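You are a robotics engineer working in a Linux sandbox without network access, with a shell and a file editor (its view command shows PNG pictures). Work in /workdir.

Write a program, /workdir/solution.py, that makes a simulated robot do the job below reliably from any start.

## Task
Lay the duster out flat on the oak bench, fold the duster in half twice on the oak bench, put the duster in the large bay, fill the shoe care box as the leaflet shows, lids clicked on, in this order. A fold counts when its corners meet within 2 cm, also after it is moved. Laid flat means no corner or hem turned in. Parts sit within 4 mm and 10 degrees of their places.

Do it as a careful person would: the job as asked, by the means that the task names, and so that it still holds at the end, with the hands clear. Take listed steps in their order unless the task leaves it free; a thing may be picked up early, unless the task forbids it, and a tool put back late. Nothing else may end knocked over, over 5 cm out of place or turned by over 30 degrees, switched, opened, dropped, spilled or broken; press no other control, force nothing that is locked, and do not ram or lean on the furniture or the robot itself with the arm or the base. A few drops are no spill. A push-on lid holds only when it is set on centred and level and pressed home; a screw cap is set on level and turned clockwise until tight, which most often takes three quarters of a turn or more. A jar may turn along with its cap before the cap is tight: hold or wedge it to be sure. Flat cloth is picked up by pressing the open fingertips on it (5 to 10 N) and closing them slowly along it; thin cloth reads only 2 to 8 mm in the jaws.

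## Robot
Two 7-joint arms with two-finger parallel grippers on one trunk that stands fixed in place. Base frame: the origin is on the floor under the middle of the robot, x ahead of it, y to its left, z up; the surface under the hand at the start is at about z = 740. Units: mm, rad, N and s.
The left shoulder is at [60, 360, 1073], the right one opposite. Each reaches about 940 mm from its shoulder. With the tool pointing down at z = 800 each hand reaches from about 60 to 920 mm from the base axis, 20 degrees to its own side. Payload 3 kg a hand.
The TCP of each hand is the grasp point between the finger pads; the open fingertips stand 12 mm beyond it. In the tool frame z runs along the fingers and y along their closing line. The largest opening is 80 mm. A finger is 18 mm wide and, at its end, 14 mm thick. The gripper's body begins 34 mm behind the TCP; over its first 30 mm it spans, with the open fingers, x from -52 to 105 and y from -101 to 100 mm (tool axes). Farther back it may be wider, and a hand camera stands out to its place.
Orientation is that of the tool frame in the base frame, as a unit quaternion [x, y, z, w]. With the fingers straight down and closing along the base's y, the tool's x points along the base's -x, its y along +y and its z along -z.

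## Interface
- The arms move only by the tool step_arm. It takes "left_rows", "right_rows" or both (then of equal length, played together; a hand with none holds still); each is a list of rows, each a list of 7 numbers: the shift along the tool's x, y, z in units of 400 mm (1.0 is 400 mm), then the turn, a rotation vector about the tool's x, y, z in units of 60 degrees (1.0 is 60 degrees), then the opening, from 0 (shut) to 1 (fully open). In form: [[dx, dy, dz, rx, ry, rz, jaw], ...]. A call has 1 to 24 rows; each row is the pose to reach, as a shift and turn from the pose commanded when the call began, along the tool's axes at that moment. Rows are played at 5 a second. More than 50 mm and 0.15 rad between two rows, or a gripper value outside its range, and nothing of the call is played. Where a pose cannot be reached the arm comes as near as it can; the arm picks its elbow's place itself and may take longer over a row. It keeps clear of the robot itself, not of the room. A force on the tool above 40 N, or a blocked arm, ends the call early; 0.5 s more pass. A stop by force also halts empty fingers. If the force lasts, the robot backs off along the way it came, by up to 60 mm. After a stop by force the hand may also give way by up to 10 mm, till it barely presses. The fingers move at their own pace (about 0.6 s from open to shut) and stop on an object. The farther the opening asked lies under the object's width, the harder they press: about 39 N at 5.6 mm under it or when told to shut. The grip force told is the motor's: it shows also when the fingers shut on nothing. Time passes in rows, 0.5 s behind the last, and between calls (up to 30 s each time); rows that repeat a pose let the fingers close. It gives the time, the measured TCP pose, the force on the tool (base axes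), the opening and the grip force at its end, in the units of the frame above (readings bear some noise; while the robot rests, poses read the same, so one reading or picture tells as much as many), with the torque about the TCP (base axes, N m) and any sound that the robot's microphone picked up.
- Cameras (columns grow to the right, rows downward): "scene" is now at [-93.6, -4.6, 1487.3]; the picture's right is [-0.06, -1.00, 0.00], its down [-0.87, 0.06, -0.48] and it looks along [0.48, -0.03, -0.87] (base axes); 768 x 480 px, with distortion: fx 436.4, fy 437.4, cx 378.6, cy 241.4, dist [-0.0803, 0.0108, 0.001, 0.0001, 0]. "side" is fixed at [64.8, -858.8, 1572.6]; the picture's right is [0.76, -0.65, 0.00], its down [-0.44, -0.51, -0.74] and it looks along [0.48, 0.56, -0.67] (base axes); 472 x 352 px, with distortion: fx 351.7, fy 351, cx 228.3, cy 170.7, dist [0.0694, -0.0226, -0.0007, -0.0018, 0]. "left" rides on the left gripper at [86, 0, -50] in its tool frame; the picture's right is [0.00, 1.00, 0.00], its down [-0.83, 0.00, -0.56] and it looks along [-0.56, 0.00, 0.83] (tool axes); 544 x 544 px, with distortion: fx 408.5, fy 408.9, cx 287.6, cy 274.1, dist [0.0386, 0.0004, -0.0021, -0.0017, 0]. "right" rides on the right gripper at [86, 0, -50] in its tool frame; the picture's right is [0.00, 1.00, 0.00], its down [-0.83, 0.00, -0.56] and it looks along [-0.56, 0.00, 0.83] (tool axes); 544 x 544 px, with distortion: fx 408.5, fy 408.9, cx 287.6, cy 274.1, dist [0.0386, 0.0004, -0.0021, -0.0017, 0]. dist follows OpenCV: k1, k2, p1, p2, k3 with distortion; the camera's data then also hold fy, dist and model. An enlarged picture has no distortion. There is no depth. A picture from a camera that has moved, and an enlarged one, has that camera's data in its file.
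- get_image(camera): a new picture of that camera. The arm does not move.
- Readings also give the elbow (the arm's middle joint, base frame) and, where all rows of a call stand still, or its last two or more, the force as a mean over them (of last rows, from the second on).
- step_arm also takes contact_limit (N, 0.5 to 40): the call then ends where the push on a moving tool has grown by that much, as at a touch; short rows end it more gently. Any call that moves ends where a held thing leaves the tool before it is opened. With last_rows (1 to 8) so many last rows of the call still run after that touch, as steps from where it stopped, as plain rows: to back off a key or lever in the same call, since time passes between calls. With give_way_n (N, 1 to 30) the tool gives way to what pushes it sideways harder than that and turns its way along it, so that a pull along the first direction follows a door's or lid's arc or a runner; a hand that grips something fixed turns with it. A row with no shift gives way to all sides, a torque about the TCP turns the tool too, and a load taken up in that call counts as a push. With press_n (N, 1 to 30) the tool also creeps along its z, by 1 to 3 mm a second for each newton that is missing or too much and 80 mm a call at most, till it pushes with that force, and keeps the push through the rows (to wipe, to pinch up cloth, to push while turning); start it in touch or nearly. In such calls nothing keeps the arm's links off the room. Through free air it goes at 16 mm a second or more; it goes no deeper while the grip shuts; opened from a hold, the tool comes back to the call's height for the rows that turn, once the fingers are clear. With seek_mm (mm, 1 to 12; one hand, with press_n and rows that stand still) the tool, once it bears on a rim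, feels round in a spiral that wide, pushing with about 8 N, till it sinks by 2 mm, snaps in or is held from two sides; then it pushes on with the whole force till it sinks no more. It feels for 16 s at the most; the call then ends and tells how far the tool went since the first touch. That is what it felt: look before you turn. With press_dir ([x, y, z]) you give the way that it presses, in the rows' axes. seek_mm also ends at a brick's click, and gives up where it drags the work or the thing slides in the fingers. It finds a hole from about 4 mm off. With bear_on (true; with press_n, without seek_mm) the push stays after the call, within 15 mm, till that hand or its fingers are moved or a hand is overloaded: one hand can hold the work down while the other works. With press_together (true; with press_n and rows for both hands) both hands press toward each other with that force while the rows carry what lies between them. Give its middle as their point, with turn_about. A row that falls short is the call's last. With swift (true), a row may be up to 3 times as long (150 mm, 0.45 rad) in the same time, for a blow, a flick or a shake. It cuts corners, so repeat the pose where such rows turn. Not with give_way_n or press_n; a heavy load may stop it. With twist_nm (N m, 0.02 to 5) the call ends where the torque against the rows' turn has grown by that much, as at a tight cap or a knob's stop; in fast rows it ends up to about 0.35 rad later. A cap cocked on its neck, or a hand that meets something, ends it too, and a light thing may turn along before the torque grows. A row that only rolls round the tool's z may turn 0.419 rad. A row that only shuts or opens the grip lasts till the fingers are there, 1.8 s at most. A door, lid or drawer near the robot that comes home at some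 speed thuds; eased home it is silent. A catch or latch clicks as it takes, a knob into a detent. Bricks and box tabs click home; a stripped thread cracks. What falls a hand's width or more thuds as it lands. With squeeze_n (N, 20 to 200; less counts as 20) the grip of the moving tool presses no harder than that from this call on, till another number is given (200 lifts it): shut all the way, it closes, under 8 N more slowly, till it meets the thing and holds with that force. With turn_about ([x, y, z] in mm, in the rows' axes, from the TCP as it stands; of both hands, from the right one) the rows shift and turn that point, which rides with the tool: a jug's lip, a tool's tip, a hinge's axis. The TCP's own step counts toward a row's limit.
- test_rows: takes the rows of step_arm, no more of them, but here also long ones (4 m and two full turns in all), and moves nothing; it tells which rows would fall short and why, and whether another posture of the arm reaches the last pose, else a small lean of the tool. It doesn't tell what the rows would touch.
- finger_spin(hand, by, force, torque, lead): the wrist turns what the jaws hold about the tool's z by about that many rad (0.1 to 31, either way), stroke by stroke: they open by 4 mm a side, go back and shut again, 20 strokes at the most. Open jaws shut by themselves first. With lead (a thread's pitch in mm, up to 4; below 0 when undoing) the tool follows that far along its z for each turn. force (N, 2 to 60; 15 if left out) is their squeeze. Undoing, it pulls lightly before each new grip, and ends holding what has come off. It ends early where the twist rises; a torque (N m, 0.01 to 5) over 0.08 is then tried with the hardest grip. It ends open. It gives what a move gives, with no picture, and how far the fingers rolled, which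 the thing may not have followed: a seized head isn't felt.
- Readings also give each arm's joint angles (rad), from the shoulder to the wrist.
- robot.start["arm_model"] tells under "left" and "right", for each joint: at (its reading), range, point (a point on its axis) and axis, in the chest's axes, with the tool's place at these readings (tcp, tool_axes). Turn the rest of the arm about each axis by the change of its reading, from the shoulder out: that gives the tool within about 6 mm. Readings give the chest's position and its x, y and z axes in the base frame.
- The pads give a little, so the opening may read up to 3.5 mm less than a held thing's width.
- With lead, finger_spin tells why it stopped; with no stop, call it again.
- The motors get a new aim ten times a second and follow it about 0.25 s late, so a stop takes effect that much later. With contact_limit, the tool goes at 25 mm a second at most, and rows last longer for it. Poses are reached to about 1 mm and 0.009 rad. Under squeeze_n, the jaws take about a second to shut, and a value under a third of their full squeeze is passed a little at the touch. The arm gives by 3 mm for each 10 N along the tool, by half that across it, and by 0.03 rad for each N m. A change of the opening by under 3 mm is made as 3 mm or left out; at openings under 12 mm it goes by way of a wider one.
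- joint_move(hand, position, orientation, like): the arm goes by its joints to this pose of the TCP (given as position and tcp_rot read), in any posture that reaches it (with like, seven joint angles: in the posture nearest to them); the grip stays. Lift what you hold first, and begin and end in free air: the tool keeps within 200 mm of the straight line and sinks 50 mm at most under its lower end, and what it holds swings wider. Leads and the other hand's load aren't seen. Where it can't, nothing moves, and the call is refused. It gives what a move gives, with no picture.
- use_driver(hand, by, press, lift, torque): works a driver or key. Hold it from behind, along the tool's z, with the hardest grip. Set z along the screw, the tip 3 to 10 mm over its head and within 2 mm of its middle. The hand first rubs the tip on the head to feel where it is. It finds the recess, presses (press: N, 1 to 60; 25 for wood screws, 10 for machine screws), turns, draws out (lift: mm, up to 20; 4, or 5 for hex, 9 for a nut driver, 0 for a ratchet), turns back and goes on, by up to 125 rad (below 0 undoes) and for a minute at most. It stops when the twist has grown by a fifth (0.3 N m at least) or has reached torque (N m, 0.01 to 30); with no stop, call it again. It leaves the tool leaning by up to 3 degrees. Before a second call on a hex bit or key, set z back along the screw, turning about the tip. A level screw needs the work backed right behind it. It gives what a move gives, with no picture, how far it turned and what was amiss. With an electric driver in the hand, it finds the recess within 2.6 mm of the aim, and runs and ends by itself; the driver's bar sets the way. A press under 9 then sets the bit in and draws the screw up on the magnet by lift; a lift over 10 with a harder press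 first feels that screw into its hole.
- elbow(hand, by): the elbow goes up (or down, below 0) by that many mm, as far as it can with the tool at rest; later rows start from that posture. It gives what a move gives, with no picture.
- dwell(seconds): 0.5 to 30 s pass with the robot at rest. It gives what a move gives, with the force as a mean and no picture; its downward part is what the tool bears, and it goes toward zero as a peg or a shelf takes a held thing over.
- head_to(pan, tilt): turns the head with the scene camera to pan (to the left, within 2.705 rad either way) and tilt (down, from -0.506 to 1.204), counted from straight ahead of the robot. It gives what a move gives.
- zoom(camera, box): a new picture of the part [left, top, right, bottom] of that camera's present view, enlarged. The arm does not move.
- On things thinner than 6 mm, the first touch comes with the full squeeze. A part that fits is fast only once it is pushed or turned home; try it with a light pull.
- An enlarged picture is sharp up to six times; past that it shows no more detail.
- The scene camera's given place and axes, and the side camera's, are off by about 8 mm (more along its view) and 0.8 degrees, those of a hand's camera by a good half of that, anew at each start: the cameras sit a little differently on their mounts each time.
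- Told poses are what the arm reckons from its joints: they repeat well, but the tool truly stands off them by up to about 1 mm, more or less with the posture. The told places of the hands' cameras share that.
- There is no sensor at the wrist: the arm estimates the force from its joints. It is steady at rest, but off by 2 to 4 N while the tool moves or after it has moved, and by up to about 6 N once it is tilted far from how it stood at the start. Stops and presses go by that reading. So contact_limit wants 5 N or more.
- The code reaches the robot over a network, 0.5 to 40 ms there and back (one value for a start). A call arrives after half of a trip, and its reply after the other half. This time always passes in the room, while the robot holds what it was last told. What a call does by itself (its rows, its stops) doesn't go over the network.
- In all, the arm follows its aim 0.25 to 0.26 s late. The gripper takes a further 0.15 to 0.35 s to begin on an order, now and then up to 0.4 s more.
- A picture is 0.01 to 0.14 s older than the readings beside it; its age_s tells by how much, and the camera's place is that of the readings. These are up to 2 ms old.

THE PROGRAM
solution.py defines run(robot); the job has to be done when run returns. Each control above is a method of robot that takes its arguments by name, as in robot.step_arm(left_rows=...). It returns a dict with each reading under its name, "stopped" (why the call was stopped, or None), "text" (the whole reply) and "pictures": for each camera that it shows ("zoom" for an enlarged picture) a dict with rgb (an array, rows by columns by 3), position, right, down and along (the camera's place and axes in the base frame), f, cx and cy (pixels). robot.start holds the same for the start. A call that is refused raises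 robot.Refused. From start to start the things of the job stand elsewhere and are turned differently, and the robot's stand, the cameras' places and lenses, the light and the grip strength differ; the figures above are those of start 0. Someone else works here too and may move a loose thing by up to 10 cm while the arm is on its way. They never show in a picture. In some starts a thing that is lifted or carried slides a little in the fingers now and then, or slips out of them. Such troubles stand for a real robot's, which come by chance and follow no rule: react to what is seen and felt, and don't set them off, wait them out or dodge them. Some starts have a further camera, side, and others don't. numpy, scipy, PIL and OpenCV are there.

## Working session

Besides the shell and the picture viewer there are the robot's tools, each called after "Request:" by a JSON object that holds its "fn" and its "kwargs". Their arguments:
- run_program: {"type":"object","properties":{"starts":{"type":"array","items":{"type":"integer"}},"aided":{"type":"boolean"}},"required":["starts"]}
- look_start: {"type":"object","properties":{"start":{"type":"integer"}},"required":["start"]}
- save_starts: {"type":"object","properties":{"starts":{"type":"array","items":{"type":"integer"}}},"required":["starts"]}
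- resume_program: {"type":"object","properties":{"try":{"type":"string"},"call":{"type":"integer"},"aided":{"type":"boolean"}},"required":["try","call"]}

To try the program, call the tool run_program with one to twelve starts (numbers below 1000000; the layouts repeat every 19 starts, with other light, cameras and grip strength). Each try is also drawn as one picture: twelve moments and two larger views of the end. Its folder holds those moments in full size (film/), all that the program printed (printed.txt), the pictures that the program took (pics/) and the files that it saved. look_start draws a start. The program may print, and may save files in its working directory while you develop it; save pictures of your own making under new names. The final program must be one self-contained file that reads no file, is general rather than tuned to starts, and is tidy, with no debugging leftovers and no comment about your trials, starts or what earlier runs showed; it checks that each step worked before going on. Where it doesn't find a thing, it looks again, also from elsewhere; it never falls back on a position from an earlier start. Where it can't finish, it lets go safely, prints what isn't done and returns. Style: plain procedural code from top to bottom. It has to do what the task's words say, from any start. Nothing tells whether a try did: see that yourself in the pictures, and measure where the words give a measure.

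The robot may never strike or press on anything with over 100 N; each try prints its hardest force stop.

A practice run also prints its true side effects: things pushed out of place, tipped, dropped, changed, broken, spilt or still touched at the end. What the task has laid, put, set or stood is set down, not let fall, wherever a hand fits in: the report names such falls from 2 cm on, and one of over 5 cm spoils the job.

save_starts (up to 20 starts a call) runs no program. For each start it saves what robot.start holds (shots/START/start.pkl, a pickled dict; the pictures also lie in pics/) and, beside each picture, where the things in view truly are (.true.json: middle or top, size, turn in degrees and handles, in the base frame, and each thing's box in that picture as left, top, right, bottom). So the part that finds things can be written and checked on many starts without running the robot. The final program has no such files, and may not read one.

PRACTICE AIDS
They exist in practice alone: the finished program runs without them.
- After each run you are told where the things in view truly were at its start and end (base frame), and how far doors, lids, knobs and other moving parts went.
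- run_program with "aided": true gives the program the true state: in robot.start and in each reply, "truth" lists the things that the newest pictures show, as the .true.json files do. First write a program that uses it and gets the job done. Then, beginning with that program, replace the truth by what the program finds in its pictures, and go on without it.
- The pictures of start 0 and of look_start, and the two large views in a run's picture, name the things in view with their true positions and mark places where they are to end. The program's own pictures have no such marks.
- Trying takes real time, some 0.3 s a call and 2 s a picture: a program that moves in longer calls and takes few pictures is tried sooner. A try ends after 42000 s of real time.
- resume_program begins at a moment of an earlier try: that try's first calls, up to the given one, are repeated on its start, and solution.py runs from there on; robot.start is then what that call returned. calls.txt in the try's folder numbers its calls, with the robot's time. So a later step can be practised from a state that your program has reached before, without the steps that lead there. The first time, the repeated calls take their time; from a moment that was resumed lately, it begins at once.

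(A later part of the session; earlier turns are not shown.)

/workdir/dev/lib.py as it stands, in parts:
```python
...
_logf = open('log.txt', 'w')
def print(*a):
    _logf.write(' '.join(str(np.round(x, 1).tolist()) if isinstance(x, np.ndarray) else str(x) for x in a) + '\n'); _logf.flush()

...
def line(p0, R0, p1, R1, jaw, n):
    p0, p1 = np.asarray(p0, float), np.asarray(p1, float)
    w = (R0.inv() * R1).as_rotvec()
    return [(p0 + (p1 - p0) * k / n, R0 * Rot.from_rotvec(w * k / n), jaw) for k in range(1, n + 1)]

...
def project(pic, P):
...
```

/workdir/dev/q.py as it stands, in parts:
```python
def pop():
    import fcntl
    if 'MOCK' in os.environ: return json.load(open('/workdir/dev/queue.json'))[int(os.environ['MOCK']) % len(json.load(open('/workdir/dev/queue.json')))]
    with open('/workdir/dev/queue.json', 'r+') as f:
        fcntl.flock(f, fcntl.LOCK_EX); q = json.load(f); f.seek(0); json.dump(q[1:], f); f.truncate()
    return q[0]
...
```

```bash
cd /workdir && cat dev/cl2.py dev/q.py dev/e9.py dev/sum.py dev/mock.py dev/mont.py
```

```text
SH = {'left': np.array([60., 360., 1073.]), 'right': np.array([60., -360., 1073.])}
SIDE = {'left': 1, 'right': -1}
def lean(h, p, R, rmin=380.):
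    d = at(np.subtract(p, SH[h]), 0); r = np.linalg.norm(d)
    t = np.arcsin(np.clip((rmin - r) / 210, 0, 0.57)) - np.arcsin(np.clip((r - 770) / 210, 0, 0.5))
    return Rot.from_rotvec(np.cross([0, 0, 1], d / r) * t) * R
def corners():
    for cam in ('scene', 'side', 'left', 'right'):
        d = thing(g.robot.get_image(camera=cam), 'duster')
        if d: return np.array(d[0]['own_corners'])
def pinch(where, hands, w=40., press=7, z=756, c=None):
    """where(c, h, extra) -> (p, R)"""
    for k in range(3):
        c = corners() if k or c is None else c
        t = {h: where(c, h, 3 * k) for h in hands}
        go({h: [(at(p, 815), R, w / 80), (at(p, z), R, w / 80)] for h, (p, R) in t.items()})
        play({h: [(pos(h), rot(h), w / 80)] * 3 + [(pos(h), rot(h), 0)] for h in t}, press_n=press, squeeze_n=60)
        for h in t: print('pinch', k, brief(h))
        hands = [h for h in t if not (0.6 < g.last[h + '_opening'] < 12 and g.last[h + '_gripper_force'] > 12)]
        if not hands: return
        play({h: [(pos(h) + [0, 0, dz], rot(h), w / 80) for dz in (3, 3, 3, 30, 60)] for h in hands})
    raise RuntimeError('no pinch')
def lay(cy, edge, xf, yaw, span, zr=762, wipe=0):
    up = {h: pos(h) + [0, 0, 120] for h in HANDS}
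    x0 = edge + 130
    go({h: [(up[h], lean(h, up[h], rot(h)), None), ([x0, cy + SIDE[h] * (span / 2 - 15), 1095], lean(h, [x0, cy + SIDE[h] * 120, 1095], ori(yaw[h])), None)] for h in HANDS}, step=38)
    go({h: [([x0, cy + SIDE[h] * 150, 1095], None, None)] for h in HANDS}, step=10, contact_limit=6)
    hw = (pos('left')[1] - pos('right')[1]) / 2 - 2
    print('span', round(2 * hw), [g.last[h + '_opening'] for h in HANDS])
    way = [(edge - 25, 1095), (edge - 25, 985), (edge + 30, 900), (edge + 110, 830), (xf - 60, 795), (xf, zr)]
    go({h: [(p, lean(h, p, ori(yaw[h])) if x < xf - 100 else ori(yaw[h]), None) for x, z in way for p in [[x, cy + SIDE[h] * hw, z]]] for h in HANDS}, step=32)
    release(unit(0), wipe, zr)
def release(u, wipe, z, wo=36):
    w = wo / 80
    play({h: [(pos(h), rot(h), w)] * 2 + [(at(pos(h) + u * wipe * j / 5, z), rot(h), w) for j in (1, 2, 3, 4, 5) if wipe] + [(at(pos(h) + u * wipe, z + dz), rot(h), w) for dz in (20, 60, 100)] for h in HANDS})
def fold(T, R, peak=105., z1=763., n=16):
    paths = {h: [] for h in T}
    for h in T:
        for t in np.linspace(0, 1, n + 1)[1:]:
            p = pos(h) + (T[h] - pos(h)) * t; p[2] = 755 + (z1 - 755) * t + peak * max(0, np.sin(np.pi * t)) ** 0.9
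            paths[h].append((p, R[h], 0))
    play(paths); print('folded', [g.last[h + '_opening'] for h in HANDS])
def order(c):
    m = c.mean(0); return [int(np.argmax((c - m) @ unit(a))) for a in (135, 45, -45, -135)]
def begin(robot):
    setup(robot)
    Bx, By, yb, yt = LAY[startno() % 19][:4]
    g.cy = float(np.clip(40, yb + 165, yt - 180)) if yt - yb > 345 else yt - 177
    g.edge, g.xf = Bx - 395, Bx - 95
    g.focus = np.array([Bx - 220, g.cy, 750])
    g.last = robot.head_to(pan=float(np.arctan2(g.cy, g.focus[0] + 90)), tilt=0.9)
def clear():
    go({h: [(p, lean(h, p, rot(h)), None)] for h in HANDS for p in [[g.focus[0] + 40, g.cy + SIDE[h] * 330, 960]]})
def pop():
    import fcntl
    if 'MOCK' in os.environ: return json.load(open('/workdir/dev/queue.json'))[int(os.environ['MOCK']) % len(json.load(open('/workdir/dev/queue.json')))]
    with open('/workdir/dev/queue.json', 'r+') as f:
        fcntl.flock(f, fcntl.LOCK_EX); q = json.load(f); f.seek(0); json.dump(q[1:], f); f.truncate()
    return q[0]
def resume(robot):
    g.robot, g.t0 = robot, time.time()
    g.last = robot.dwell(seconds=0.5)
    g.jaw = {h: 0.0 if g.last[h + '_gripper_force'] > 10 else min(1.0, g.last[h + '_opening'] / 80) for h in HANDS}
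    r = robot.get_image(camera='scene'); g.scene = r['pictures']['scene']
    c = np.array(thing(r, 'duster')[0]['own_corners']); g.focus = at(c.mean(0), 750); g.cy = g.focus[1]
    return c
def run(robot):
    try: main(robot)
    except Exception:
        import traceback; print(traceback.format_exc())
        if 'MOCK' in os.environ: raise
STARTS = [2, 3, 4, 5, 10, 13, 17, 18]
def main(robot):
    begin(robot); V = STARTS.index(startno()); cy, edge, xf = g.cy, g.edge, g.xf
    c = np.array(thing(robot.start, 'duster')[0]['own_corners'])
    park(); g.scene = robot.get_image(camera='scene')['pictures']['scene']
    move('left', at(c[0], 900), ori(-127))
    pinch(lambda c, h, e: (c[0] - (9 + e) * unit(-37), ori(-127)), ['left'], w=38, c=c)
    go({'left': [(pos('left') + [0, 0, 70], None, None), (at(c[3] + [130, 170, 0], 850), ori(-70), None)]}, step=35)
    c = shot('a'); move('right', at(c[3], 900), ori(8))
    pinch(lambda c, h, e: (c[3] - (11 + e) * unit(-82), ori(8)), ['right'], c=c)
    zr, wipe = [(762, 0), (775, 0), (788, 0), (762, 40)][V % 4]
    lay(cy, edge, xf, {'left': -45, 'right': 45}, 230, zr)
    clear(); c = shot('b'); k = order(c); I = {'left': k[1], 'right': k[2]}
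    where = lambda c, h, e: (c[I[h]] - (11 + e) * unit(0) - SIDE[h] * 14 * unit(90), ori(-90 * SIDE[h]))
    go({h: [(at(c[I[h]], 880), ori(-90 * SIDE[h]), None)] for h in HANDS})
    pinch(where, HANDS, c=c)
    lay(cy, edge, xf, {'left': -90, 'right': 90}, 250, zr, wipe)
    clear(); c = shot('c'); k = order(c); print('LAY', zr, wipe, [round(np.linalg.norm(c[k[i]] - c[k[i - 1]])) for i in range(4)])
    far = 'right' if cy < 0 else 'left'; near = 'left' if far == 'right' else 'right'
    u = at(c[k[3]] - c[k[0]], 0); u /= np.linalg.norm(u); a = angle(u) + 90; s = unit(a); S = {far: 1, near: -1}
    I = {far: k[1], near: k[0]}; J = {far: k[2], near: k[3]}
    R = {h: ori(a) for h in HANDS}
    go({h: [(at(c[I[h]], 900), R[h], None)] for h in HANDS})
    pinch(lambda c, h, e: (c[I[h]] + (11 + e) * u - 14 * S[h] * s, R[h]), HANDS, c=c)
    c = shot('d'); snap(near, 'd1')
    zw, wipe = [(760, 55), (762.5, 55)][V // 4]
    fold({h: c[J[h]] - 27 * u - 14 * S[h] * s for h in HANDS}, R, z1=zw + 1)
    release(u, wipe, zw); clear(); c = shot('f')
    print('ERR1', zw, c[k[1]] - c[k[2]], c[k[0]] - c[k[3]])
    s = at(c[k[2]] - c[k[3]], 0); s /= np.linalg.norm(s); a = angle(s); u = unit(a - 90)
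    ia, w, roll, zw = [(11, 40, 2, 768), (14, 46, 2, 765), (14, 46, 3.5, 768), (18, 50, 1, 765)][V % 4]
    off = {'right': 13, 'left': 129}; R = {h: ori(a - 90 * SIDE[h]) for h in HANDS}
    Rp = {h: Rot.from_rotvec(-u * np.radians(roll)) * R[h] for h in HANDS}
    where = lambda c, h, e: ((c[k[1]] + c[k[2]]) / 2 - (ia + e) * s - off[h] * u, Rp[h])
    go({h: [(at(where(c, h, 0)[0], 900), R[h], None)] for h in HANDS})
    pinch(where, HANDS, w=w, z=758, c=c)
    c = shot('g'); snap('left', 'g1'); snap('right', 'g2'); N = (c[k[0]] + c[k[3]]) / 2
    print('held', c[k[1]] - pos('right'), c[k[2]] - pos('right'))
    fold({h: N + (ia + w / 2 - 5) * s - off[h] * u for h in HANDS}, R, z1=zw + 1)
    release(-s, 60, zw, 40); clear(); c = shot('i')
    print('ERR2', ia, w, roll, zw, c[k] - c[k[3]])
import re,sys,glob
for d in sorted(glob.glob(f'/workdir/runs/{sys.argv[1]}_start*'), key=lambda s:int(s.split('start')[-1])):
    o=[]
    for l in open(d+'/log.txt'):
        l=l.strip()
        if l.startswith('pinch'): o.append('p'+l.split()[1]+l.split()[3][0]+':'+re.findall(r'open=([\d.]+)',l)[0])
        elif l.startswith('NOTE'):
            if 'as much as was asked' not in l: o.append('N['+l[5:].split('[')[0]+re.sub(r'out of reach, approached as far as the arm can: row \d+','OOR',l.split('[',1)[1])[1:80]+']')
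        elif re.match(r'[a-z]\d? t ',l): o.append('<'+l[0]+l.split(']]')[1]+'>') if l[0] not in 'adg' else 0
        elif l.startswith(('File','Traceback','~','^','try:')): pass
        else: o.append(l.replace('.0,',',').replace('.0]',']').replace(', ',','))
    print('==',d.split('start')[-1],' '.join(o))
"""kinematic mock: catches python errors and row-limit violations only"""
import sys, os, pickle, json, runpy, numpy as np, copy
from scipy.spatial.transform import Rotation as Rot
class Refused(Exception): pass
class Mock:
    Refused = Refused
    def __init__(s, k):
        s.start = pickle.load(open(f'/workdir/shots/{k}/start.pkl','rb'))
        s.truth = json.load(open(f'/workdir/shots/{k}/pics/000_scene.true.json'))['things']
        s.start['truth'] = s.truth
        s.st = {k:v for k,v in s.start.items() if k not in('pictures','arm_model')}
    def rep(s, pics={}):
        d = copy.deepcopy(s.st); d['pictures']=pics; d['text']=''
        for h in ('left','right'): d[h+'_mean force']=[0,0,0]
        return d
    def step_arm(s, left_rows=None, right_rows=None, **kw):
        if left_rows and right_rows: assert len(left_rows)==len(right_rows)
        for h,rows in (('left',left_rows),('right',right_rows)):
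            if not rows: continue
            assert 1<=len(rows)<=24; json.dumps(rows); json.dumps(kw)
            a=np.array([[0]*7]+rows); k=3 if kw.get('swift') else 1
            assert (np.linalg.norm(np.diff(a[:,:3],axis=0),axis=1)*400<=50*k).all(), 'row too long'
            R=Rot.from_rotvec(a[:,3:6]*np.pi/3)
            assert ((R[:-1].inv()*R[1:]).magnitude()<=0.15*k).all(), 'turn too big'
            assert (a[:,6]>=0).all() and (a[:,6]<=1).all()
            R0=Rot.from_quat(s.st[h+'_tcp_rot'])
            s.st[h+'_position']=list(np.array(s.st[h+'_position'])+R0.apply(a[-1,:3]*400))
            s.st[h+'_tcp_rot']=list((R0*R[-1]).as_quat()); s.st[h+'_opening']=max(2.5,a[-1,6]*80); s.st[h+'_gripper_force']=40*(a[-1,6]==0)
        s.st['time']+=len(left_rows or right_rows)*.2+.5
        return s.rep()
    def test_rows(s, **kw): return {'text':'every row is in reach','stopped':None}
    def get_image(s, camera): return {'stopped':None,'text':'','truth':s.truth,'pictures':{camera:s.start['pictures'][camera]}}
    def zoom(s, camera, box): json.dumps(box); return {'stopped':None,'text':'','truth':s.truth,'pictures':{'zoom':s.start['pictures'][camera]}}
    def head_to(s, pan, tilt): json.dumps([pan,tilt]); return s.rep()
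    def dwell(s, seconds): return s.rep()
    def elbow(s, hand, by): return s.rep()
os.makedirs('/tmp/mockrun',exist_ok=True); os.chdir('/tmp/mockrun')
for k in sys.argv[1:]:
    os.environ["MOCK"]=k; m=Mock(int(k)%19); runpy.run_path('/workdir/solution.py')['run'](m); print(k,'ok',round(m.st['time'],1))
import sys, cv2, numpy as np
def mont(out, files, cols=3, h=544):
    ims=[]
    for f in files:
        im=cv2.imread(f) if isinstance(f,str) else f
        if im is None: im=np.zeros((h,h,3),np.uint8)
        s=h/im.shape[0]
        im=cv2.resize(im,None,fx=s,fy=s,interpolation=cv2.INTER_AREA if s<1 else cv2.INTER_CUBIC)[:h]
        if isinstance(f,str): cv2.putText(im,f.split('/')[-1][:-4].replace('my_',''),(4,16),0,0.55,(0,255,255),2)
        ims.append(im)
    rows=[np.hstack(ims[i:i+cols]) for i in range(0,len(ims),cols)]
    W=max(r.shape[1] for r in rows)
    cv2.imwrite(out,np.vstack([np.pad(r,((0,0),(0,W-r.shape[1]),(0,0))) for r in rows]))
if __name__=='__main__':
    mont(sys.argv[1],sys.argv[4:],int(sys.argv[2]),int(sys.argv[3]))
```

```bash
cd /workdir && sed -i "s/if l.startswith('pinch'):/if l.startswith('pinch ') :/" dev/sum.py && python3 dev/sum.py 018 | cut -c1-1500; ls runs | tail -20
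```

```text
== 2 p0l:1.8 p0r:2.1 span 240 [1.8,2.1] <b 0.93 766.0> p0l:1.8 p0r:1.9 span 214 [1.8,1.9] <c 0.99 753.0> LAY 762 0 [292,290,279,290] p0l:2.4 p0r:2.2 folded [2.4,2.2] <f 0.5 757.0> ERR1 760 [-5,-6,14] [1,9,13] p0l:3.0 p0r:2.6 held [1.3,-14.5,13.2] [0.3,-0.5,-13.8] folded [3,2.6] <i 0.27 765.0> ERR2 11 40 2 768 [[2,0,1],[-19,5,-1],[-7,17,15],[0,0,0]]
== 3 p0l:1.8 p0r:2.4 span 263 [1.8,2.4] <b 0.96 752.0> p0l:2.1 p0r:2.7 span 262 [2.1,2.5] <c 0.98 754.0> LAY 775 0 [295,290,278,282] p0l:2.5 p0r:2.4 N[67.2 left hand OOR (row 9: the arm would meet the other arm; short by 12.0 mm and 0.] folded [2.5,2.4] release(u,wipe,zw); clear(); c = shot('f') play({h: [(pos(h),rot(h),w)] * 2 + [(at(pos(h) + u * wipe * j / 5,z),rot(h),w) for j in (1,2,3,4,5) if wipe] + [(at(pos(h) + u * wipe,z + dz),rot(h),w) for dz in (20,60,100)] for h in HANDS}) r = g.last = g.robot.step_arm(**{h + '_rows': [row(h,*w) for w in p[i:i + 24]] for h,p in paths.items()},**kw) return self._answer() raise Refused(got["refused"]) Refused: row 3 steps farther than a row can; nothing moved 
== 4 p0l:0.0 p1l:0.0 p2l:1.7 p0r:2.0 span 258 [1.5,2] <b 0.98 752.0> p0l:2.2 p0r:3.1 p1r:3.1 p2r:4.1 pinch(where,HANDS,c=c) raise RuntimeError('no pinch') RuntimeError: no pinch 
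== 5 p0l:1.6 p0r:2.2 span 262 [1.6,2.2] <b 0.96 756.0> p0l:2.3 p0r:2.3 span 241 [2.3,2.3] <c 0.98 754.0> LAY 762 40 [294,270,264,287] p0l:1.8 p0r:2.3 folded [1.8,2.3] <f 0.51 758.0> ERR1 760 [3,-2,17] [10,4,11] p0l:7.4 p0r:3.4 held [1.1,-11.1,4.4] [1.1,-7.1,-1.6] folded [7.1,3.4] <i 0.26 770.0> ERR2 18 50 1 765 [[9,1,5],[1,2,1],[8,8,23],[0,0,0]]
== 10 p0l:0.0 p1l:2.0 p0r:2.4 span 239 [1.6,2.4] <b 0.89 766.0> p0l:2.4 p0r:2.0 span 232 [2.4,2] <c 0.93 760.0> LAY 762 0 [297,274,267,292] p0l:2.4 p0r:2.4 folded [2.4,2.4] <f 0.43 768.0> ERR1 762.5 [7,39,2] [8,-2,9] p0l:0.0 p0r:3.6 p1l:0.0 p2l:0.0 pinch(where,HANDS,w=w,z=758,c=c) raise RuntimeError('no pinch') RuntimeError: no pinch 
== 13 p0l:1.9 p0r:2.2 span 268 [1.6,2.2] <b 0.96 754.0> p0l:1.6 p0r:2.5 span 252 [1.6,2.5] <c 1.0 754.0> LAY 775 0 [293,292,285,282] p0l:2.2 p0r:2.2 folded [2.2,2.2] N[70.7 left hand OOR (row 1: the arm would meet the other arm; short by 18.0 mm and 0.] <f 0.51 760.0> ERR1 762.5 [-7,0,19] [2,11,12] N[71.5 left hand OOR (row 1: the arm would meet the other arm; short by 22.0 mm and 0.] N[72.8 left hand OOR (row 1: the arm would meet the other arm; short by 23.0 mm and 0.] p0l:0.0 p0r:0.0 N[76.7 left hand OOR (row 4: the arm would meet the other arm; short by 24.0 mm and 0.] N[80.1 right hand OOR (row 5: the arm would meet the other arm; short by 7.0 mm and 0.] p1l:0.0 p1r:0.0 N[86.1 stopped in row 4 (right hand): the force on the tool passed its limit at 55 N (] p2l:0.0 p2r:0.0 pinch(where,HANDS,w=w,z=758,c=c) raise RuntimeError('no pinch') RuntimeError: no pinch 
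== 17 p0l:0.0 p1l:1.8 p0r:2.2 span 233 [1.8,2.2] <b 0.93 771.0> p0l:2.2 p0r:2.2 span 235 [2.2,2.2] <c 0.99 753.0> LAY 788 0 [295,292,276,290] p0l:2.5 p0r:2.5 folded [2.2,2.5] <f 0.5 757.0> ERR1 762.5 [-2,6,16] [3,10,12] p0l:2.9 p0r:5.0 held [3.9,-13.9,-8.7] [2.9,-13.9,-13.7] folded [2.9,5] <i 0.27 762.0> ERR2 14 46 3.5 768 [[2,2,4],[7,1,16],[16,6,19],[0,0,0]]
== 18 p0l:1.6 p0r:2.3 span 264 [1.4,2.3] <b 0.94 771.0> p0l:2.0 p0r:2.0 span 239 [2,2] <c 0.98 751.0> LAY 762 40 [295,291,282,293] p0l:2.3 p0r:2.3 folded [2.3,2.3] <f 0.5 758.0> ERR1 762.5 [-3,4,17] [2,9,12] p0l:4.1 p0r:4.3 p1r:10.6 held [10.6,-18.5,-13.8] [5.6,-10.5,-14.8] folded [4.1,10.3] <i 0.24 771.0> ERR2 18 50 1 765 [[2,4,7],[57,13,12],[50,16,4],[0,0,0]]
009_start4
009_start5
009_start6
009_start9
010_start13
011_start13
012_start13
013_start13
014_start13
015_start13
016_start13
017_start13
018_start10
018_start13
018_start17
018_start18
018_start2
018_start3
018_start4
018_start5
```

View /workdir/start0/pics/000_scene.png

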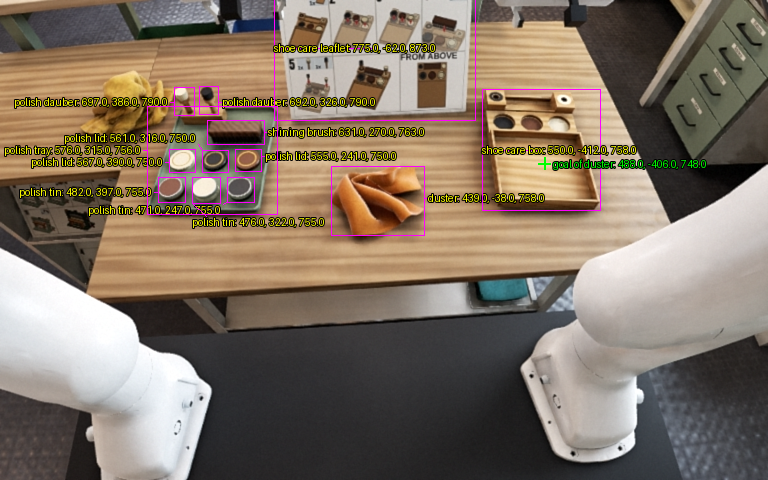

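```bash
cd /workdir && python3 -c "
import json
t=json.load(open('shots/0/pics/000_scene.true.json'))
print([k for k in t])
for x in t['things']:
    x=dict(x); x.pop('box',None); print(json.dumps(x)[:420])
for k in t:
    if k!='things': print(k, json.dumps(t[k])[:600])
"; ls runs/002* runs/003* runs/004* | head -70
```

```text
['time_s', 'things']
{"name": "duster", "centre": [439.0, -38.0, 758.0], "corners": [[346.0, 14.0, 751.0], [392.0, -130.0, 752.0], [504.0, -127.0, 757.0], [438.0, 56.0, 742.0]], "top_z": 789.0, "own_corners": [[504.0, -127.0, 757.0], [449.0, -74.0, 741.0], [364.0, -21.0, 741.0], [402.0, -136.0, 746.0]], "lies_open": 0.27}
{"name": "oak bench", "top": [645.0, -62.0, 740.0], "size": [1190.0, 790.0], "yaw": -90.0}
{"name": "large bay", "top": [488.0, -406.0, 748.0], "size": [200.0, 185.0], "yaw": -96.0}
{"name": "shoe care box", "centre": [550.0, -412.0, 758.0], "size": [210.0, 320.0, 36.0], "yaw": -96.0, "tilt": 0, "foot_top_z": [740.0, 776.0]}
{"name": "polish tin", "centre": [471.0, 247.0, 755.0], "size": [52.0, 52.0, 21.0], "yaw": -94.0, "tilt": 0, "foot_top_z": [745.0, 766.0]}
{"name": "polish tin", "centre": [482.0, 397.0, 755.0], "size": [52.0, 52.0, 21.0], "yaw": -94.0, "tilt": 0, "foot_top_z": [745.0, 766.0]}
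{"name": "polish tin", "centre": [476.0, 322.0, 755.0], "size": [52.0, 52.0, 21.0], "yaw": -94.0, "tilt": 0, "foot_top_z": [745.0, 766.0]}
{"name": "polish dauber", "centre": [692.0, 326.0, 790.0], "size": [27.0, 27.0, 90.0], "yaw": -94.0, "tilt": 0, "foot_top_z": [745.0, 835.0]}
{"name": "polish dauber", "centre": [697.0, 386.0, 790.0], "size": [27.0, 27.0, 90.0], "yaw": -94.0, "tilt": 0, "foot_top_z": [745.0, 835.0]}
{"name": "shining brush", "centre": [631.0, 270.0, 763.0], "size": [119.0, 38.0, 37.0], "yaw": -94.0, "tilt": 0, "foot_top_z": [745.0, 782.0]}
{"name": "polish lid", "centre": [561.0, 316.0, 750.0], "size": [56.0, 56.0, 10.0], "yaw": -94.0, "tilt": 0, "foot_top_z": [745.0, 755.0]}
{"name": "polish lid", "centre": [555.0, 241.0, 750.0], "size": [56.0, 56.0, 10.0], "yaw": -94.0, "tilt": 0, "foot_top_z": [745.0, 755.0]}
{"name": "polish lid", "centre": [567.0, 390.0, 750.0], "size": [56.0, 56.0, 10.0], "yaw": -94.0, "tilt": 0, "foot_top_z": [745.0, 755.0]}
{"name": "polish tray", "centre": [576.0, 315.0, 756.0], "size": [240.0, 300.0, 33.0], "yaw": -94.0, "tilt": 0, "foot_top_z": [740.0, 773.0]}
{"name": "shoe care leaflet", "centre": [775.0, -62.0, 873.0], "size": [420.0, 193.0, 265.0], "yaw": -90.0, "tilt": 0, "foot_top_z": [740.0, 1005.0]}
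time_s 0.0
runs/002_start0:
calls.txt
film
film.png
my_box0.pkl
my_box0.png
my_box1.pkl
my_box1.png
my_duster.pkl
my_duster.png
my_leaf.pkl
my_leaf.png
my_leafa.pkl
my_leafa.png
my_leafb.pkl
my_leafb.png
my_scene.pkl
my_scene.png
my_tray0.pkl
my_tray0.png
my_tray1.pkl
my_tray1.png
pics
printed.txt
solution.py

runs/003_start0:
calls.txt
film
film.png
my_box.pkl
my_box.png
my_box0.pkl
my_box0.png
my_box1.pkl
my_box1.png
my_box2.pkl
my_box2.png
my_brush.pkl
my_brush.png
my_c0.pkl
my_c0.png
my_c1.pkl
my_c1.png
my_c2.pkl
my_c2.png
my_c3.pkl
my_c3.png
my_dauber.pkl
my_dauber.png
my_leaf.pkl
my_leaf.png
my_leaf2.pkl
my_leaf2.png
my_lid.pkl
my_lid.png
my_s0.pkl
my_s0.png
my_s1.pkl
my_s1.png
my_s2.pkl
my_s2.png
my_s3.pkl
my_s3.png
my_scene.pkl
my_scene.png
my_tin.pkl
my_tin.png
my_tray0.pkl
my_tray0.png
```

```bash
cd /workdir/runs/003_start0 && python3 ../../dev/mont.py /workdir/tmp/m.png 3 544 my_box0.png my_box1.png my_box2.png my_tray0.png my_dauber.png my_lid.png; ls . | tr '\n' ' '; python3 ../../dev/mont.py /workdir/tmp/m2.png 2 544 my_leaf.png my_leaf2.png
```

```text
calls.txt film film.png my_box.pkl my_box.png my_box0.pkl my_box0.png my_box1.pkl my_box1.png my_box2.pkl my_box2.png my_brush.pkl my_brush.png my_c0.pkl my_c0.png my_c1.pkl my_c1.png my_c2.pkl my_c2.png my_c3.pkl my_c3.png my_dauber.pkl my_dauber.png my_leaf.pkl my_leaf.png my_leaf2.pkl my_leaf2.png my_lid.pkl my_lid.png my_s0.pkl my_s0.png my_s1.pkl my_s1.png my_s2.pkl my_s2.png my_s3.pkl my_s3.png my_scene.pkl my_scene.png my_tin.pkl my_tin.png my_tray0.pkl my_tray0.png pics printed.txt solution.py 
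```

View /workdir/tmp/m.png

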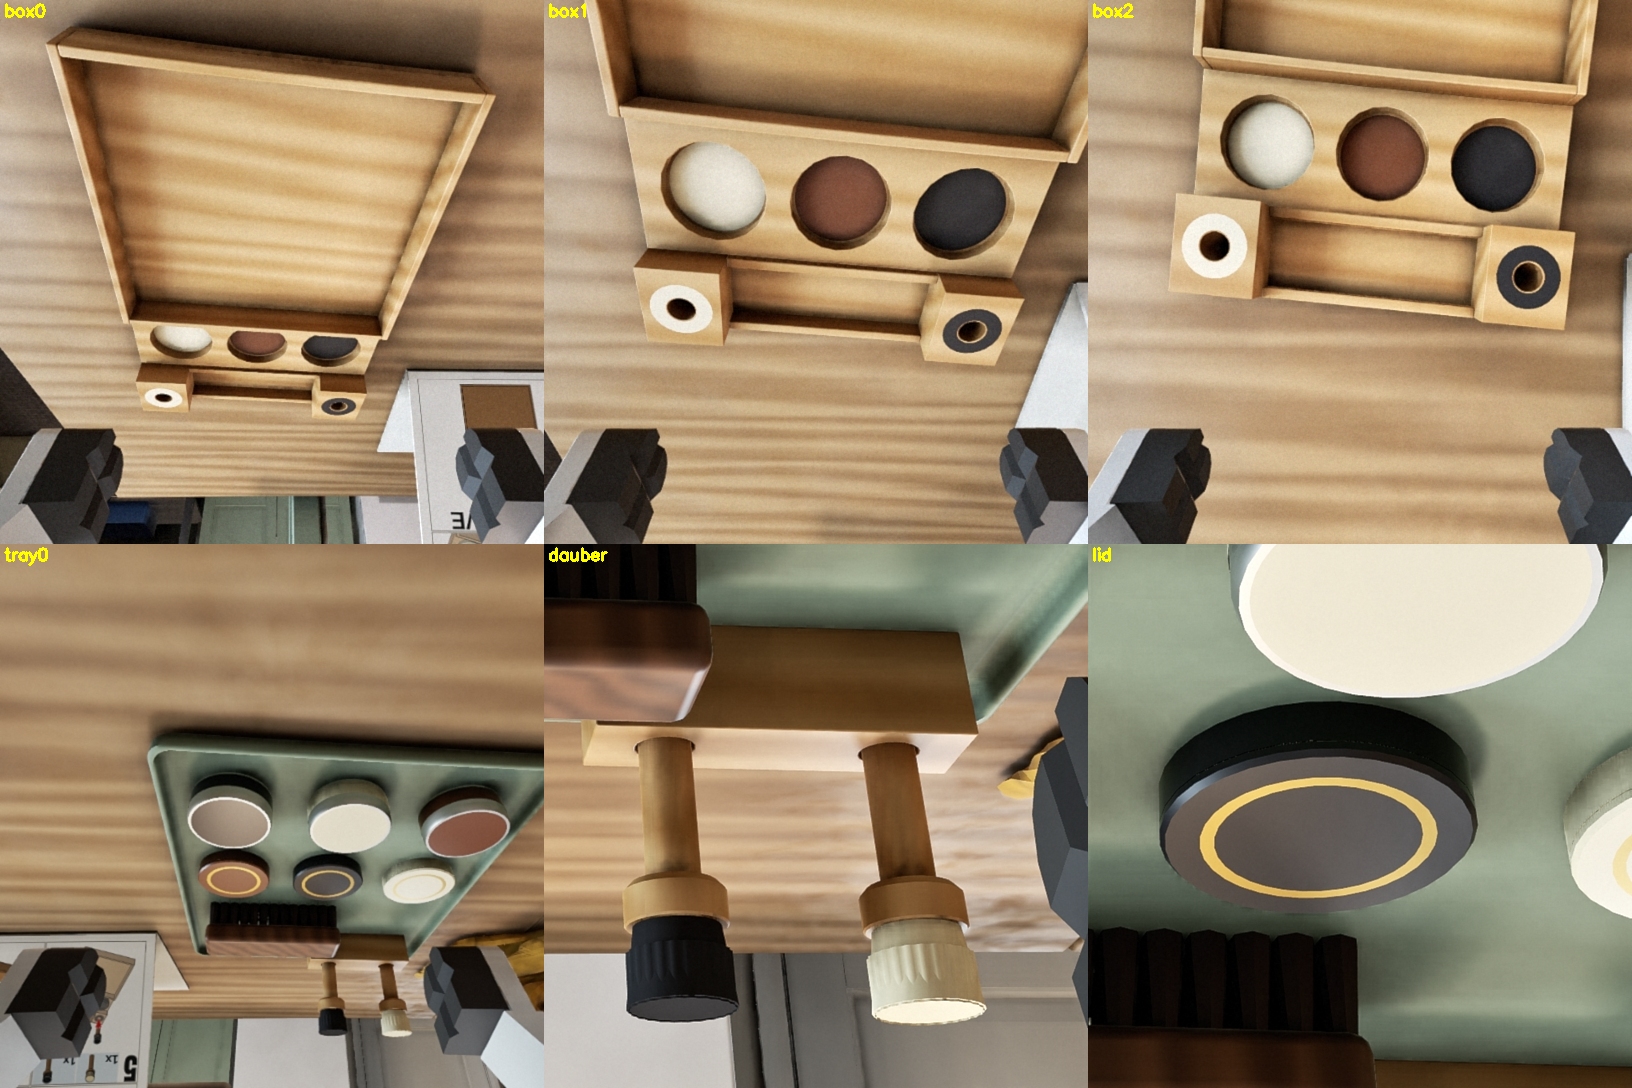

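View /workdir/tmp/m2.png

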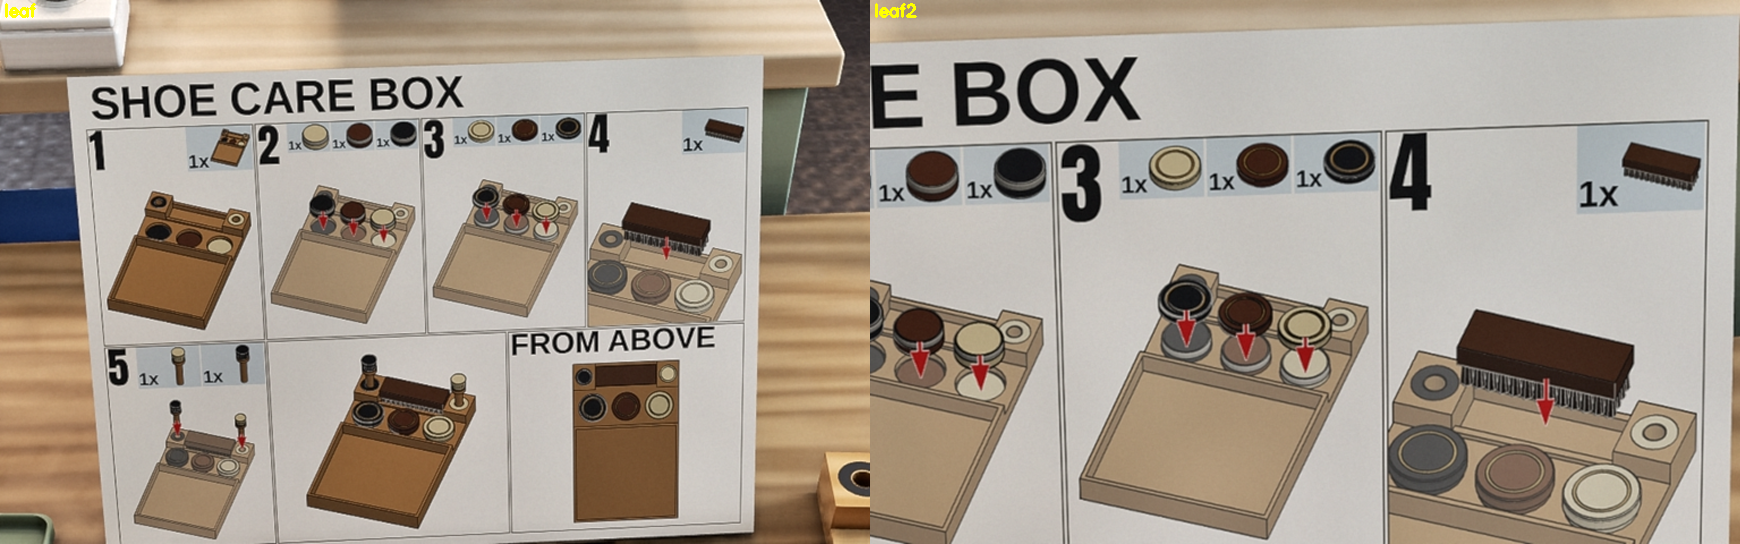

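```bash
cd /workdir && cat > tmp/geo.py <<'E'
import pickle, numpy as np, cv2, sys
sys.path.insert(0,'dev')
for n in ['box0','box1','box2','box','tray0','tray1','tin','brush','lid','dauber']:
    p=pickle.load(open(f'runs/003_start0/my_{n}.pkl','rb'))
    print(n,p['rgb'].shape,np.round(p['position'],1),np.round(p['along'],2),round(p['f']),'dist' in p)
ims=[]
for n,(x0,y0,x1,y1) in (('box2',(60,30,520,350)),('box1',(50,80,544,390))):
    p=pickle.load(open(f'runs/003_start0/my_{n}.pkl','rb'))
    im=cv2.resize(p['rgb'][y0:y1,x0:x1,::-1],None,fx=3,fy=3,interpolation=cv2.INTER_CUBIC)
    for x in range((x0//20+1)*20,x1,20): cv2.line(im,((x-x0)*3+1,0),((x-x0)*3+1,8),(255,0,0),1); cv2.putText(im,str(x),((x-x0)*3-12,20),0,0.4,(255,0,0),1)
    for y in range((y0//20+1)*20,y1,20): cv2.line(im,(0,(y-y0)*3+1),(8,(y-y0)*3+1),(255,0,0),1); cv2.putText(im,str(y),(10,(y-y0)*3+5),0,0.4,(255,0,0),1)
    cv2.imwrite(f'tmp/{n}.png',im)
E
python3 tmp/geo.py
```

```text
box0 (544, 544, 3) [ 326.3 -393.   980.6] [ 0.68  0.   -0.73] 408 True
box1 (544, 544, 3) [ 534.1 -422.7  962.7] [ 0.55 -0.   -0.84] 408 True
box2 (544, 544, 3) [ 689.1 -422.   996.3] [ 0.01 -0.   -1.  ] 408 True
box (544, 544, 3) [ 326.3 -393.   980.6] [ 0.68  0.   -0.73] 799 False
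tray0 (544, 544, 3) [272.3 274.7 920.4] [ 0.78  0.   -0.63] 408 TrueTraceback (most recent call last):
  File "/workdir/tmp/geo.py", line 4, in <module>
    p=pickle.load(open(f'runs/003_start0/my_{n}.pkl','rb'))
                  ~~~~^^^^^^^^^^^^^^^^^^^^^^^^^^^^^^^^^^^^
FileNotFoundError: [Errno 2] No such file or directory: 'runs/003_start0/my_tray1.pkl'
```

View /workdir/tmp/box2.png

```text
The path /workdir/tmp/box2.png does not exist. Please provide a valid path.
```

View /workdir/tmp/box1.png

```text
The path /workdir/tmp/box1.png does not exist. Please provide a valid path.
```

```bash
cd /workdir && sed -i "s/'tray1',//" tmp/geo.py && python3 tmp/geo.py
```

```text
box0 (544, 544, 3) [ 326.3 -393.   980.6] [ 0.68  0.   -0.73] 408 True
box1 (544, 544, 3) [ 534.1 -422.7  962.7] [ 0.55 -0.   -0.84] 408 True
box2 (544, 544, 3) [ 689.1 -422.   996.3] [ 0.01 -0.   -1.  ] 408 True
box (544, 544, 3) [ 326.3 -393.   980.6] [ 0.68  0.   -0.73] 799 False
tray0 (544, 544, 3) [272.3 274.7 920.4] [ 0.78  0.   -0.63] 408 True
tin (544, 544, 3) [272.3 274.7 920.4] [ 0.78  0.   -0.63] 1392 False
brush (544, 544, 3) [272.3 274.8 920.4] [ 0.78  0.   -0.63] 1237 False
lid (544, 544, 3) [272.3 274.8 920.4] [ 0.78  0.   -0.63] 1855 False
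dauber (544, 544, 3) [272.4 274.8 920.4] [ 0.78  0.   -0.63] 1594 False
```

View /workdir/tmp/box2.png

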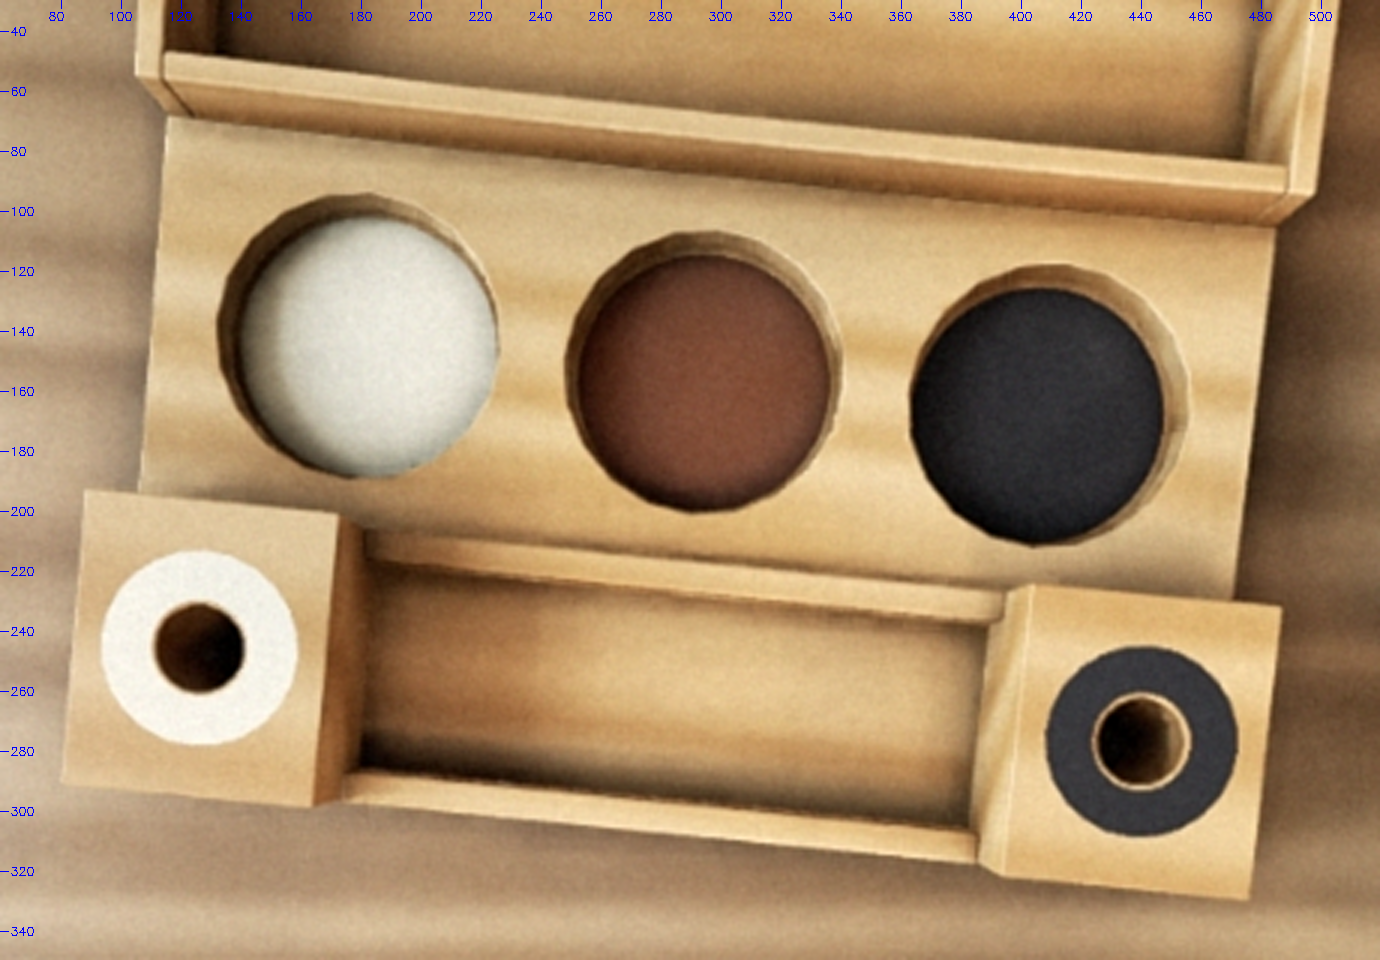

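View /workdir/tmp/box1.png

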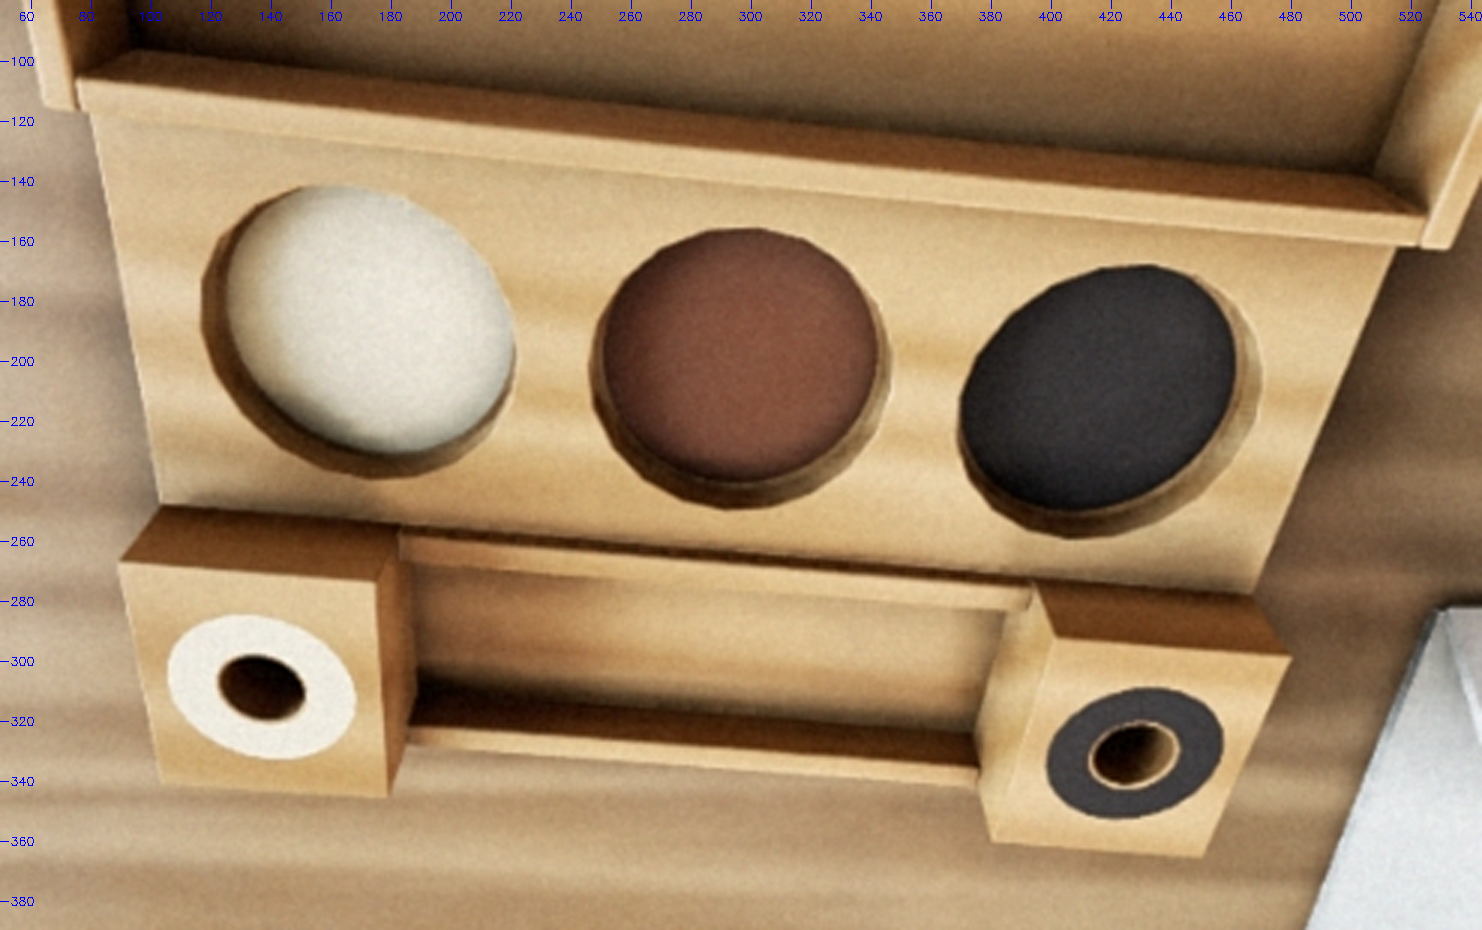

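```bash
cd /workdir && cat > tmp/geo2.py <<'E'
import pickle, numpy as np, cv2, sys, os
os.chdir('/workdir/tmp'); exec(open('../dev/lib.py').read().replace('def print','def _print'))
from scipy.optimize import least_squares
P={n:pickle.load(open(f'../runs/003_start0/my_{n}.pkl','rb')) for n in ('box1','box2')}
off={'box2':(60,30),'box1':(50,80)}
names='bx0 bx1 by0 by1 rx ry wx wy wz ax0 ax1 ay1 dz dy tz t0 t1 t2 t3 ty'.split()
x0=[110,160,61,105,135,83,72,66,757,32,37,100,757,105,760,110,115,155,160,61]
obs=[]
def O(n,f,uv): obs.append((n,f,(np.array(uv)-1)/3+off[n]))
for n,L in (('box2',[(84,490),(338,514),(312,807),(62,781),(1031,585),(1282,607),(1248,899),(1003,875),(200,648),(1141,741),(358.5,336),(703.5,371.5),(1049.5,405),(135,74),(1315,194),(165,51),(1286,168)]),
            ('box1',[(120,561),(376,581),(387,797),(162,783),(1056,637),(1291,656),(1203,858),(992,842),(262,687),(1134,754),(358,334),(741,371),(1110,404),(45,108),(1451,249),(78,78),(1424,214)])):
    for f,uv in zip(['bx0,-by1,776','bx0,-by0,776','bx1,-by0,776','bx1,-by1,776','bx0,by0,776','bx0,by1,776','bx1,by1,776','bx1,by0,776','rx,-ry,776','rx,ry,776','wx,-wy,wz','wx,0,wz','wx,wy,wz','ax1,-105,776','ax1,105,776','ax0,-ay1,776','ax0,ay1,776'],L): O(n,f,uv)
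for n,f,uv in [('box2','ax1,-dy,dz',(167,117)),('box2','ax1,dy,dz',(1277,227)),('box1','bx0,-dy,dz',(160,504)),('box1','bx0,dy,dz',(1254,592))]: O(n,f,uv)
for n,L in (('box2',[(365,530),(1005,592),(362,558),(1000,622),(345,770),(980,834),(343,802),(976,863)]),('box1',[(400,533),(1030,587),(400,560),(1028,612),(410,725),(978,766),(406,745),(980,785)])):
    for i,uv in enumerate(L): O(n,f't{i//2},{"-" if i%2==0 else ""}ty,tz',uv)
def res(x):
    d=dict(zip(names,x[9:])); r=[]
    for n,f,uv in obs:
        p=dict(P[n]); A=np.array([p['right'],p['down'],p['along']]).T
        p['position']=p['position']+A@x[:3]; A=A@Rot.from_rotvec(x[3:6]/100).as_matrix(); p['right'],p['down'],p['along']=A.T
        q=Rot.from_euler('z',x[8],degrees=True).apply(eval(f,{},d))+[x[6],x[7],0]
        r+=list(project(p,q)[0]-uv)
    return np.r_[r,x[:3]/8,x[3:6]/1.0,(d['bx1']-160)*3]
s=least_squares(res,np.r_[np.zeros(6),550,-412,-6,x0],loss='soft_l1',f_scale=0.5)
print(np.round(s.x[:9],2),dict(zip(names,np.round(s.x[9:],1).tolist())),np.abs(s.fun).mean())
print('ring R',97/3*(996-776)/408.5,'hole',45/3*220/408.5,'well',141/3*(996-s.x[17])/408.5)
E
python3 tmp/geo2.py
```

```text
[-4.0000e-02  2.5200e+00 -3.4000e-01  2.1600e+00 -0.0000e+00  5.1000e-01
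  5.5038e+02 -4.1094e+02 -5.8400e+00] {'bx0': 107.7, 'bx1': 160.0, 'by0': 62.3, 'by1': 106.5, 'rx': 133.8, 'ry': 84.6, 'wx': 69.7, 'wy': 67.5, 'wz': 757.4, 'ax0': 28.7, 'ax1': 32.9, 'ay1': 99.5, 'dz': 758.0, 'dy': 106.9, 'tz': 760.8, 't0': 107.3, 't1': 113.0, 't2': 153.6, 't3': 159.3, 'ty': 61.3} 0.5732133573068203
ring R 17.413300693594454 hole 8.078335373317014 well 27.44923687116077
```

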